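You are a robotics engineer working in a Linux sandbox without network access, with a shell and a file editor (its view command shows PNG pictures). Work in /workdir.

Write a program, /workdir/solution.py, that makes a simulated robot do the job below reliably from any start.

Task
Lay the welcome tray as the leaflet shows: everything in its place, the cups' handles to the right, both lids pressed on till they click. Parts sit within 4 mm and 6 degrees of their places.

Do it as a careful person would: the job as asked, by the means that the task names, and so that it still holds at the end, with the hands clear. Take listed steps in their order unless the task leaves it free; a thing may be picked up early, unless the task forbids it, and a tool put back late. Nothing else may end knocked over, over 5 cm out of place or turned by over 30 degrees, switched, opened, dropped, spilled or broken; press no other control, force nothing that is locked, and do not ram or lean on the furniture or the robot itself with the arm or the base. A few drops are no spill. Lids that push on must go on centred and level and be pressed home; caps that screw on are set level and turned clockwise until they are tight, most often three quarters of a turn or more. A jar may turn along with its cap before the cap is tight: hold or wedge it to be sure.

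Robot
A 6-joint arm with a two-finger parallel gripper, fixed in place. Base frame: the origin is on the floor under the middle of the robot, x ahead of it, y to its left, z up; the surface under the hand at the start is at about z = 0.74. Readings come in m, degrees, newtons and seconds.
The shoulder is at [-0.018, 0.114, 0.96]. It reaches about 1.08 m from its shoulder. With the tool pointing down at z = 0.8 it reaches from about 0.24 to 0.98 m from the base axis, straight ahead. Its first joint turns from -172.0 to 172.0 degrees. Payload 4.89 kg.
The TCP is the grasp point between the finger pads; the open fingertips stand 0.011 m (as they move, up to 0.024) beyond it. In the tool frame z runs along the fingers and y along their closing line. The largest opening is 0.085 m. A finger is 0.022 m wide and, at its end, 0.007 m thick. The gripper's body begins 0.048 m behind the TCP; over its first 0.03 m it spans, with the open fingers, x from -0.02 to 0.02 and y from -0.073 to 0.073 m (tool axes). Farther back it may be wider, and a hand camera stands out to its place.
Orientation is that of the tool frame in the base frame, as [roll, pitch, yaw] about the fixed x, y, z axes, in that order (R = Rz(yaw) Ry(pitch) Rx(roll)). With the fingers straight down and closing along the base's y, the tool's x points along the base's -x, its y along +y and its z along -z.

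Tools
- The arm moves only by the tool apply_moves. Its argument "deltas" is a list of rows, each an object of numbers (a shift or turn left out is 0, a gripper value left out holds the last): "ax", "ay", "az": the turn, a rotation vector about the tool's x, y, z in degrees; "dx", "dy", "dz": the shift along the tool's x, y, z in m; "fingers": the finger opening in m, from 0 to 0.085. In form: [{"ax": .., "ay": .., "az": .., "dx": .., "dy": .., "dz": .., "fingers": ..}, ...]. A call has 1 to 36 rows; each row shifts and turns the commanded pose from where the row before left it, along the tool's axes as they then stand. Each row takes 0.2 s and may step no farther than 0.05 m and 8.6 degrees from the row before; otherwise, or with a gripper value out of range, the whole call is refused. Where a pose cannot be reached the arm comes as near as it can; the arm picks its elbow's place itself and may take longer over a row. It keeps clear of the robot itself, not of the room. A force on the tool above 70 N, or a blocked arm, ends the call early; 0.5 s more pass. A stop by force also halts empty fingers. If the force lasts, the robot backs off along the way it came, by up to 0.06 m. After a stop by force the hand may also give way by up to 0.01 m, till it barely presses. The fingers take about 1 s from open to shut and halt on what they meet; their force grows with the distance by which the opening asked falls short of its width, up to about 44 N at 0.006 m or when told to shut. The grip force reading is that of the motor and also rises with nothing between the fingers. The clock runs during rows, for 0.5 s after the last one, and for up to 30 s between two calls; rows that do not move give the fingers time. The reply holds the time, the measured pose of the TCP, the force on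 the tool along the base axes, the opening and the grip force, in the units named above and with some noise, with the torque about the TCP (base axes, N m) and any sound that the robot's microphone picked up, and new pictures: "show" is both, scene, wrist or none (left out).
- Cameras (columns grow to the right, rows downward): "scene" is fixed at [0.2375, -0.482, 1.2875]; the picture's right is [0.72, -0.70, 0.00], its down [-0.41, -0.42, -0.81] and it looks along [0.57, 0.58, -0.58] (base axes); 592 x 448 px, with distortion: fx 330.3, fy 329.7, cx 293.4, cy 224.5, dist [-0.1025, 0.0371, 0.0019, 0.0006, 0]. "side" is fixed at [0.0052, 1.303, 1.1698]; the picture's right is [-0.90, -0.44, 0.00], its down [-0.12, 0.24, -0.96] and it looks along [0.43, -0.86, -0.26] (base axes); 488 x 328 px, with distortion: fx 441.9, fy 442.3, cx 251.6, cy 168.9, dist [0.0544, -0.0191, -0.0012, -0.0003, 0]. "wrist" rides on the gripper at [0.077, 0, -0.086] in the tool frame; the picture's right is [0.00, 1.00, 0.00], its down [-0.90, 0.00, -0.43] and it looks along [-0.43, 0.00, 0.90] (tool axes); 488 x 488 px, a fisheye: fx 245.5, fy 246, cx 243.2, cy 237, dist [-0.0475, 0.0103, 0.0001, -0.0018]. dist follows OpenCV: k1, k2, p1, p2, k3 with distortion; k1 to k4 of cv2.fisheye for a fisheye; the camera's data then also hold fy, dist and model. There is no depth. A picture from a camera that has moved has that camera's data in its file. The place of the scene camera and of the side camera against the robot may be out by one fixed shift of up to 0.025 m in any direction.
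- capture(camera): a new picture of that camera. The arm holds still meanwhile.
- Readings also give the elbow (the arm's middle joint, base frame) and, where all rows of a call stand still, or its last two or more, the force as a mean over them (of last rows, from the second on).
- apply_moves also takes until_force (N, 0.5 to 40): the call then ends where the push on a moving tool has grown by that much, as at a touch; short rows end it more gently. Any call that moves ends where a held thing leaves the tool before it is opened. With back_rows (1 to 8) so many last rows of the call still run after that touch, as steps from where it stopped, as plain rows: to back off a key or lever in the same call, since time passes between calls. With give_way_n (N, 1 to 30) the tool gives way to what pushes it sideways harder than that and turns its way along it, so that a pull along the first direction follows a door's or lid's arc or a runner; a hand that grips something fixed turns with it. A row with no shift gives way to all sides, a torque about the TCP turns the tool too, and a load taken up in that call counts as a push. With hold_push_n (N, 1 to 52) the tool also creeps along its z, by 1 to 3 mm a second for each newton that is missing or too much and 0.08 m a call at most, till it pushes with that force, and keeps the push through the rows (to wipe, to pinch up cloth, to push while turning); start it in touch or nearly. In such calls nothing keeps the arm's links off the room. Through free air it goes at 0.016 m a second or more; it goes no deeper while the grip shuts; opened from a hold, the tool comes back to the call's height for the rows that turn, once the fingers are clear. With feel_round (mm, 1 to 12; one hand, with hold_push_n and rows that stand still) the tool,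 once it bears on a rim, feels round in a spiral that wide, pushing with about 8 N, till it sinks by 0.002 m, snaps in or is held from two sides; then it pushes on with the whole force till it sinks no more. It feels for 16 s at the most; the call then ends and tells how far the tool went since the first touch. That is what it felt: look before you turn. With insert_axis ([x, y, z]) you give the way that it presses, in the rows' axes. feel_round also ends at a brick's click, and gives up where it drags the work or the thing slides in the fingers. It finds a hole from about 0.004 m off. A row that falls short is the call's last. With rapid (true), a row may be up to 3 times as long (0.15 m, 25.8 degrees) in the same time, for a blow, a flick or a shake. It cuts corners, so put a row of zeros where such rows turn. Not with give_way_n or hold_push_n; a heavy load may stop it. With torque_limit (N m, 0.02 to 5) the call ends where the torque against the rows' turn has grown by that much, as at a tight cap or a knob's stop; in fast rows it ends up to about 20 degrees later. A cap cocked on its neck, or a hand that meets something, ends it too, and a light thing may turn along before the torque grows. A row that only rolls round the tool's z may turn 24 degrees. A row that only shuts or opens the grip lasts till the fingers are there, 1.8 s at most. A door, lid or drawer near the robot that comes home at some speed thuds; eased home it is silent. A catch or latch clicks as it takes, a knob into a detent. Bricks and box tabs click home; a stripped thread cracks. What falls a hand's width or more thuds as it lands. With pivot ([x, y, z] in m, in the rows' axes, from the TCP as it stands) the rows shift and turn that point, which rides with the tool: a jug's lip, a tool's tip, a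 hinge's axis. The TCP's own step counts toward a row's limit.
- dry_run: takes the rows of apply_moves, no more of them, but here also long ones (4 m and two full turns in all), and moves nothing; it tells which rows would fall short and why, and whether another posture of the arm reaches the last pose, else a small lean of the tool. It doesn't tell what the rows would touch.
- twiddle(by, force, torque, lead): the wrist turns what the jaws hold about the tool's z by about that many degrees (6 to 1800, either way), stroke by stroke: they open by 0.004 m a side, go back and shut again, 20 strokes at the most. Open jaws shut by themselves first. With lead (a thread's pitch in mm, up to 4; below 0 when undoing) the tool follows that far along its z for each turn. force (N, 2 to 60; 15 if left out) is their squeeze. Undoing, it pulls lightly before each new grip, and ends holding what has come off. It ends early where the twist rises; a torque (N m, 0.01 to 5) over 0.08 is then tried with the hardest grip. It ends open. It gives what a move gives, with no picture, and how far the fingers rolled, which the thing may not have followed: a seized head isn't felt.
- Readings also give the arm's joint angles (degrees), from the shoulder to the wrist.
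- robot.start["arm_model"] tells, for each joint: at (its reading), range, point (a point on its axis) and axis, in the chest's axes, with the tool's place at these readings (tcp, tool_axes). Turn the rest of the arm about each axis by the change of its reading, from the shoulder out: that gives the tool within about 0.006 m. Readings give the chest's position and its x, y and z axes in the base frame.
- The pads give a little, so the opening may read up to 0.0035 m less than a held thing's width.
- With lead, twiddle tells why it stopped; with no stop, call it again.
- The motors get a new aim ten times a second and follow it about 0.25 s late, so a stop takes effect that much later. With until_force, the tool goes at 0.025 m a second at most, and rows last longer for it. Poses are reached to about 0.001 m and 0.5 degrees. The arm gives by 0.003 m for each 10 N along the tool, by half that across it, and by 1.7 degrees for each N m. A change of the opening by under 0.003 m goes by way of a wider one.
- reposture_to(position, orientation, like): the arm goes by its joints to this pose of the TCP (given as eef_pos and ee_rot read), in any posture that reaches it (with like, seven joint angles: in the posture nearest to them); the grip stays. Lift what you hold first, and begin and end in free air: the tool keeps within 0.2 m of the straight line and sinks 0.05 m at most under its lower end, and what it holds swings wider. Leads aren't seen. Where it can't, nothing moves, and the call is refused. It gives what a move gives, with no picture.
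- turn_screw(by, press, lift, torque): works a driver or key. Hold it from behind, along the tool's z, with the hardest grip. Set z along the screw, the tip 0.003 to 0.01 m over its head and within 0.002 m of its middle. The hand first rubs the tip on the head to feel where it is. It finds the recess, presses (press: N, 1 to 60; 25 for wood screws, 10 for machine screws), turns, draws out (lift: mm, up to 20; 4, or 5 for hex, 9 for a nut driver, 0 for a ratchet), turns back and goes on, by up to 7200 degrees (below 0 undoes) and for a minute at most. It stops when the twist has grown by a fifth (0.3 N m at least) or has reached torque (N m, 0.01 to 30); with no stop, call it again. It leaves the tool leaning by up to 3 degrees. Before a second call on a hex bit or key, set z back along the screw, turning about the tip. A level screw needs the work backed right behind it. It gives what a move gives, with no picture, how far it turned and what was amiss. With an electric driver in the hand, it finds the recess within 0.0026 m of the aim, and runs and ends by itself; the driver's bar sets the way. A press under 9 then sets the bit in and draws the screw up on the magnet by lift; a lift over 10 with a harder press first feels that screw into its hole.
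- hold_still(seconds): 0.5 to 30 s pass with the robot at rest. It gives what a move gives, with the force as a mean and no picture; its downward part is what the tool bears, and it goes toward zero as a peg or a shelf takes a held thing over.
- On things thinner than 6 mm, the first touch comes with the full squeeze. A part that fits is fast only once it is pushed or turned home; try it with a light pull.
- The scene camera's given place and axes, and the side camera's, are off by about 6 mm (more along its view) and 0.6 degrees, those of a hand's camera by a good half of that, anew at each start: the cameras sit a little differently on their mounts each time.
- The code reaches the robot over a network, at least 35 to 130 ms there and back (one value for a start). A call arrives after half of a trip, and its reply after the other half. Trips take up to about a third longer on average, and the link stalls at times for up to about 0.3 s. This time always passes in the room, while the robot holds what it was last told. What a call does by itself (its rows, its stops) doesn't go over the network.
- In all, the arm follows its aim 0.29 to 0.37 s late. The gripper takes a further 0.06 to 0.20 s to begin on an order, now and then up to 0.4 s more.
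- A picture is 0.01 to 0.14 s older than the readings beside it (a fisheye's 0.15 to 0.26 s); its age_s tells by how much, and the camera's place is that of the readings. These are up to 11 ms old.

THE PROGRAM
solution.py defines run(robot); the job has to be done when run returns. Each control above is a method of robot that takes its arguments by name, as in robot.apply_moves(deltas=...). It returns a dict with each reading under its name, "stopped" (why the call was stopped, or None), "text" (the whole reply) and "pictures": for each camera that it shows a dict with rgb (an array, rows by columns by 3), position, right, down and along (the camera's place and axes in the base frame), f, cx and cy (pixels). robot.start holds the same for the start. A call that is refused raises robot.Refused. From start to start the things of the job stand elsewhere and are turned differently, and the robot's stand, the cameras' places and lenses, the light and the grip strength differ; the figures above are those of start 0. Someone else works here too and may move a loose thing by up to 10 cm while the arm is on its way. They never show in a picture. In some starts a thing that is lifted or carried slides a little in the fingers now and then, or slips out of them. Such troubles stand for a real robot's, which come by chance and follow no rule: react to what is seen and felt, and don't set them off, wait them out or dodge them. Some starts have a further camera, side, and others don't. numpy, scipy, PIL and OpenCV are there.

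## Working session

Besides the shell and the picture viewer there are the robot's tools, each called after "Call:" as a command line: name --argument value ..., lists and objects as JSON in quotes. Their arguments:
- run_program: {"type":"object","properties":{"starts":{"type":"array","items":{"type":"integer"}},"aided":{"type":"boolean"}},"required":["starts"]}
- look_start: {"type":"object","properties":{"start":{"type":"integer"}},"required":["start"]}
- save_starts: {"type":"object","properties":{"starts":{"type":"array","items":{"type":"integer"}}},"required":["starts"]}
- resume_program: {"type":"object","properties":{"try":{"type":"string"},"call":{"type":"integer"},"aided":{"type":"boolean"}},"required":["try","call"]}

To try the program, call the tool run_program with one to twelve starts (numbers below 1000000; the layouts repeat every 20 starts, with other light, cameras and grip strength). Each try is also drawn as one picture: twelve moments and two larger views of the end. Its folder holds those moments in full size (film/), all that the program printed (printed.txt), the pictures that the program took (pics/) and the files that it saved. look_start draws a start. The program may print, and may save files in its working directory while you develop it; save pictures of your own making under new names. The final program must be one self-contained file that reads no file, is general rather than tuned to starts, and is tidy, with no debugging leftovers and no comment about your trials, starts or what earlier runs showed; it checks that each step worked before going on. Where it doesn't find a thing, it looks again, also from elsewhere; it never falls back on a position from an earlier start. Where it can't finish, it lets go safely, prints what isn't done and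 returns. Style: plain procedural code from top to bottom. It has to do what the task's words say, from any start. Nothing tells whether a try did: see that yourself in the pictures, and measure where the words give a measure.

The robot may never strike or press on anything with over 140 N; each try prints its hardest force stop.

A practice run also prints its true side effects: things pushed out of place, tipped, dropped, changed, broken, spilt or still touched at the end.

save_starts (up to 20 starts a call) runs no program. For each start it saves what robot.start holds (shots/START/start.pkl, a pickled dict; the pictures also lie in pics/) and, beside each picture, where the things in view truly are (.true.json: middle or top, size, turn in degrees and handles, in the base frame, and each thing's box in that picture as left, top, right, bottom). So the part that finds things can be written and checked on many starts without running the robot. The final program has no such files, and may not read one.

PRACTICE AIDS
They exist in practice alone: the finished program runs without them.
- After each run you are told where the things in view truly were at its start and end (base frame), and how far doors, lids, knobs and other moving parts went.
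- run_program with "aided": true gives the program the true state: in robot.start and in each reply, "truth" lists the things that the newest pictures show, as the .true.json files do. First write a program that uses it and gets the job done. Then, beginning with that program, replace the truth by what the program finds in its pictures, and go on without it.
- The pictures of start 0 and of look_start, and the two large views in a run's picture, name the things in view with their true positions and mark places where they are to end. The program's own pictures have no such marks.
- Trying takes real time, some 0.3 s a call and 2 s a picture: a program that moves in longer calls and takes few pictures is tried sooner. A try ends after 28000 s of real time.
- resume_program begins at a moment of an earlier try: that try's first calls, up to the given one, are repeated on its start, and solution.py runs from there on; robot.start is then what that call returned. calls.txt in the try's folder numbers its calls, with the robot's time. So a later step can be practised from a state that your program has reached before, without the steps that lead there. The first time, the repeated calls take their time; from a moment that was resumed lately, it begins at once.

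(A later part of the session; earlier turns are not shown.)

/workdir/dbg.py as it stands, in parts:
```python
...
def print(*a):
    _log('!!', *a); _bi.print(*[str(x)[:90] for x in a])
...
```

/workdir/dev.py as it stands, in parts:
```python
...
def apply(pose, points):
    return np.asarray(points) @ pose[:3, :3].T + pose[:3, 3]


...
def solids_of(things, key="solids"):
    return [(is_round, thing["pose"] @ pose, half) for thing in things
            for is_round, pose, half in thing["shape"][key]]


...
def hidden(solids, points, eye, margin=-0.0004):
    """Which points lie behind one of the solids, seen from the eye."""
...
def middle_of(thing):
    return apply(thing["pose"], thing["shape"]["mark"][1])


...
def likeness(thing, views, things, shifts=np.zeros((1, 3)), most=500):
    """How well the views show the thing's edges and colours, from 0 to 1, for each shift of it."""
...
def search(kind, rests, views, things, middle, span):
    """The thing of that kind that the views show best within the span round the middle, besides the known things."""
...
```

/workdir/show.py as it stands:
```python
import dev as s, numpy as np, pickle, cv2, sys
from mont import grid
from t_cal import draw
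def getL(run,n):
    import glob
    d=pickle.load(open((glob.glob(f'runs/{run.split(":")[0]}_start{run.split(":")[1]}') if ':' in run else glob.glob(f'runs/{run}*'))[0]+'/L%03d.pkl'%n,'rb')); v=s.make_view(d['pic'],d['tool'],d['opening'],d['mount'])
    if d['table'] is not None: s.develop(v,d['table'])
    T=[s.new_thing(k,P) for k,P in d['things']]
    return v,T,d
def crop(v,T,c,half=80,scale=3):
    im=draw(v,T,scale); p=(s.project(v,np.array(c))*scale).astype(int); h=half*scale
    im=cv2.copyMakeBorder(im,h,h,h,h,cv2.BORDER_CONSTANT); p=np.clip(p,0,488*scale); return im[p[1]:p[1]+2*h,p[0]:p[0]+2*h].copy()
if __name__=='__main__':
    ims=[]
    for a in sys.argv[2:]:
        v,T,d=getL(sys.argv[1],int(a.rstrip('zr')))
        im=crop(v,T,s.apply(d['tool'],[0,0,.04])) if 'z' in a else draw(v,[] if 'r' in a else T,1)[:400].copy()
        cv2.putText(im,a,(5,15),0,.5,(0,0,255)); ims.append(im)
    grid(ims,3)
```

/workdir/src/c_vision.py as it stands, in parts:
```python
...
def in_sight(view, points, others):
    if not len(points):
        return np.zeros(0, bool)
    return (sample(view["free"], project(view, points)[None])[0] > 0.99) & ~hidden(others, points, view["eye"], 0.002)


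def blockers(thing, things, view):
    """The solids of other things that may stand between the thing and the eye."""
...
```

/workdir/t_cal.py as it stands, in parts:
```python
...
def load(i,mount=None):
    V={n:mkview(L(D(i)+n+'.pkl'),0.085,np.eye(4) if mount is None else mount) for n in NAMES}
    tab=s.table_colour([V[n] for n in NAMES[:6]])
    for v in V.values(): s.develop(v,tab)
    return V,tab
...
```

View /workdir/v/a.png

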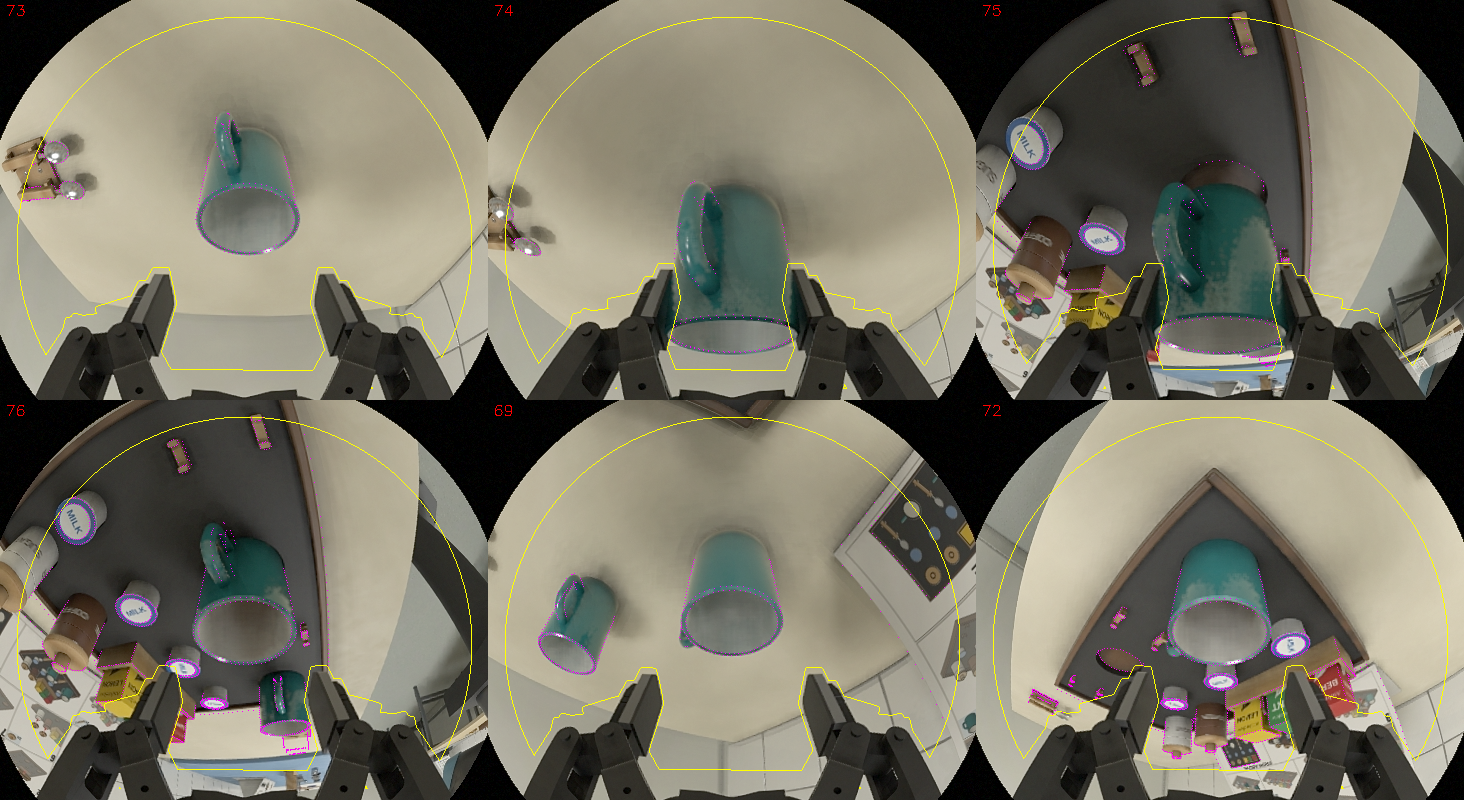

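```bash
cd /workdir && export OMP_NUM_THREADS=1 OPENBLAS_NUM_THREADS=1 && cat > t21.py <<'E'
from show import *
import glob,collections
R=[]
g=np.stack(np.meshgrid(*[np.arange(-3,3.1,1)/1000]*2,[0]),-1).reshape(-1,3)
for i in range(10):
    N=len(glob.glob(f'runs/013_start{i}/L*.pkl'))
    for n in range(12,N+1):
        d=pickle.load(open(f'runs/013_start{i}/L%03d.pkl'%n,'rb'))
        if d['held'] or d['tool'][2,3]<.84: continue
        v,T,d=getL(f'013:{i}',n)
        for t in T:
            if t['kind'] in('tray','leaflet') or 'stand' in t['kind']: continue
            dist=np.linalg.norm(s.middle_of(t)-v['eye'])
            if dist>.45: continue
            pts=s.apply(t['pose'],t['shape']['hull'])[::3]; own=~s.hidden(s.solids_of([t]),pts,v['eye'])
            vis=s.in_sight(v,pts[own],s.blockers(t,T,v)).mean()
            if vis<.3: continue
            R.append((i,n,t['kind'],dist,vis,s.likeness(t,[v],T,g).max(),t['pose'][2,3]>.7415 and t['kind'] not in('divider','spoon') or t['pose'][2,3]>.751))
pickle.dump(R,open('v/rev.pkl','wb'))
E
python3 t21.py; cat > t22.py <<'E'
import pickle,numpy as np
R=pickle.load(open('v/rev.pkl','rb'))
for k in sorted({r[2] for r in R}):
    for placed in (0,1):
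        for lo,hi in ((.3,.7),(.7,1.1)):
            a=[r for r in R if r[2]==k and r[6]==placed and lo<=r[4]<hi and r[3]<.35]
            if a: print(k,placed,lo,len(a),np.percentile([r[5] for r in a],[0,5,50]).round(2),[(r[0],r[1]) for r in a if r[5]<.4][:5],end=' | ')
    print()
E
python3 t22.py
```

```text
coffee canister 0 0.3 1 [0.84 0.84 0.84] [] | coffee canister 0 0.7 14 [0.73 0.74 0.76] [] | coffee canister 1 0.3 77 [0.57 0.6  0.72] [] | coffee canister 1 0.7 24 [0.32 0.71 0.81] [(1, 39)] | 
cup 0 0.3 28 [0.56 0.62 0.75] [] | cup 0 0.7 70 [0.48 0.7  0.78] [] | cup 1 0.3 19 [0.36 0.36 0.45] [(3, 86), (5, 88), (6, 86), (7, 84), (9, 76)] | cup 1 0.7 65 [0.51 0.57 0.63] [] | 
divider 0 0.3 16 [0.49 0.52 0.78] [] | divider 0 0.7 27 [0.65 0.67 0.73] [] | divider 1 0.3 9 [0.34 0.37 0.53] [(0, 36)] | divider 1 0.7 62 [0.24 0.36 0.64] [(4, 29), (6, 29), (7, 28), (9, 27)] | 
green pack 0 0.3 11 [0.7  0.73 0.81] [] | green pack 0 0.7 40 [0.68 0.78 0.87] [] | green pack 1 0.3 81 [0.62 0.72 0.83] [] | green pack 1 0.7 2 [0.79 0.79 0.82] [] | 
lid 0 0.3 11 [0.78 0.78 0.82] [] | lid 0 0.7 69 [0.73 0.77 0.84] [] | lid 1 0.3 20 [0.47 0.5  0.7 ] [] | lid 1 0.7 92 [0.56 0.68 0.8 ] [] | 
milk 0 0.3 39 [0.45 0.58 0.82] [] | milk 0 0.7 175 [0.34 0.65 0.89] [(5, 35), (5, 39)] | milk 1 0.3 33 [0.02 0.77 0.87] [(9, 72)] | milk 1 0.7 194 [0.07 0.81 0.89] [(9, 64), (9, 76), (9, 87)] | 
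rack 0 0.7 10 [0.63 0.63 0.66] [] | rack 1 0.3 30 [0.48 0.56 0.67] [] | 
red pack 0 0.3 2 [0.8  0.8  0.81] [] | red pack 0 0.7 23 [0.74 0.76 0.9 ] [] | red pack 1 0.3 86 [0.72 0.77 0.85] [] | red pack 1 0.7 7 [0.86 0.86 0.87] [] | 
spoon 0 0.3 38 [0.32 0.42 0.64] [(8, 73)] | spoon 0 0.7 92 [0.47 0.64 0.74] [] | spoon 1 0.3 7 [0.69 0.71 0.79] [] | spoon 1 0.7 36 [0.64 0.7  0.83] [] | 
sugar canister 0 0.3 2 [0.55 0.55 0.61] [] | sugar canister 0 0.7 21 [0.73 0.74 0.83] [] | sugar canister 1 0.3 48 [0.6  0.64 0.72] [] | sugar canister 1 0.7 29 [0.69 0.73 0.78] [] | 
yellow pack 0 0.3 14 [0.58 0.64 0.83] [] | yellow pack 0 0.7 46 [0.05 0.07 0.84] [(5, 16), (5, 21), (5, 26), (5, 34), (5, 38)] | yellow pack 1 0.3 74 [0.71 0.73 0.83] [] | yellow pack 1 0.7 13 [0.79 0.8  0.86] [] | 
```

```bash
cd /workdir && python3 - <<'E'
import re,collections,numpy as np
Z=collections.defaultdict(list); Lo=collections.defaultdict(list); G=collections.defaultdict(list)
for i in range(10):
    k=None; slid=False
    for l in open(f'runs/013_start{i}/log.txt'):
        if l.startswith('STEP'): k=l[5:].split(' #')[0].split()[-1]; slid=False; low=False
        if 'SLID' in l: slid=True
        if 'lower' in l:
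            low=True; z=eval(l.split('seat')[1])
            if not slid and z[2]<12: Z[k].append(z[2])
        if 'locate' in l and low:
            a=eval(re.findall(r'\[.*?\]',l)[0]); b=eval(re.findall(r'\[.*?\]',l)[1]); Lo[k].append(a[:2]+b[2:])
        m=re.search(r'op (\S+) (\S+) \|  $',l.rstrip('\n'))
        if m: G[k].append((float(m[1])*1000,float(m[2])))
for k in Z: print(k,'z',np.percentile(Z[k],[0,10,50,90,100]).round(1),'after',np.abs(Lo[k]).max(0),np.std(Lo[k],0).round(1),'grip',np.min(G[k],0),np.max(G[k],0))
print(Z['spoon'])
E
grep -A9 'STEP lid' runs/013_start1/log.txt | head -10 | cut -c1-150; grep -h heard runs/013_start*/log.txt | sed 's/.*heard/heard/' | sort | uniq -c
```

```text
rack z [-0.3 -0.1  0.   0.2  0.3] after [1.4 0.7 0.4] [0.6 0.4 0.2] grip [57.7 20.7] [58.1 43.3]
pack z [-0.4 -0.2  0.   0.2  0.4] after [1.2 1.9 0.9] [0.6 0.8 0.4] grip [41.   7.8] [41.8 18.6]
canister z [-0.3 -0.1  0.   0.2  0.4] after [1.2 1.2 0. ] [0.5 0.6 0. ] grip [47.  19.1] [48.2 43.1]
lid z [-1.9 -1.8 -1.2 -0.7 -0.5] after [0.9 1.1 0. ] [0.1 0.4 0. ] grip [15.4 14.2] [16.4 37.8]
milk z [-4.5 -0.3 -0.1  0.1  0.3] after [1.4 1.1 0. ] [0.5 0.4 0. ] grip [36.   5.8] [37.1 17.9]
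cup z [-0.4 -0.1  0.1  0.4  0.4] after [1.7 1.  5.3] [0.8 0.5 1.5] grip [57.9 16.4] [59.5 43.3]
spoon z [0.3 0.5 5.  5.4 5.6] after [3.1 5.8 0.8] [0.9 2.  0.4] grip [11.7 13.9] [12.3 42.8]
divider z [-0.5 -0.4 -0.2  0.1  0.2] after [1.9 2.4 1.5] [0.8 1.1 0.5] grip [ 3.7 17.2] [ 4.2 39.8]
[0.6, 0.4, 5.3, 5.0, 5.2, 4.9, 5.6, 5.4, 4.9, 5.5, 5.3, 0.3, 0.6, 2.5, 5.2, 5.1]
STEP lid #213 t407
  plan cost 0.9 lean 0 rolls 5 2 at [0.0, 0.0, 40.1] open 0.032 from [536.6, -220.7, 740.0]
  L48 locate lid 0.82 [0.4, 0.0, 0.0] [0.0, 0.0, -0.0]
    #221 t421 [0.5368, -0.2205, 0.7802] F [0.3, -0.1, -0.4] op 0.0156 17.1 |  
  L50 in hand 0.79>0.79 
    #229 t434 [0.6721, 0.0092, 0.8423] F [-0.5, 0.1, 1.2] op 0.0156 16.8 | touch 
    #230 t436 [0.6725, 0.0091, 0.8388] F [-0.7, 0.8, 0.4] op 0.0156 17.4 | touch heard: snap 
  lower True off seat [0.6, -0.2, -1.4]
  L51 locate lid 0.87 [0.7, -0.4, 0.0] [-0.0, -0.0, 0.0]
STEP lid #235 t442
     20 heard: snap 
```

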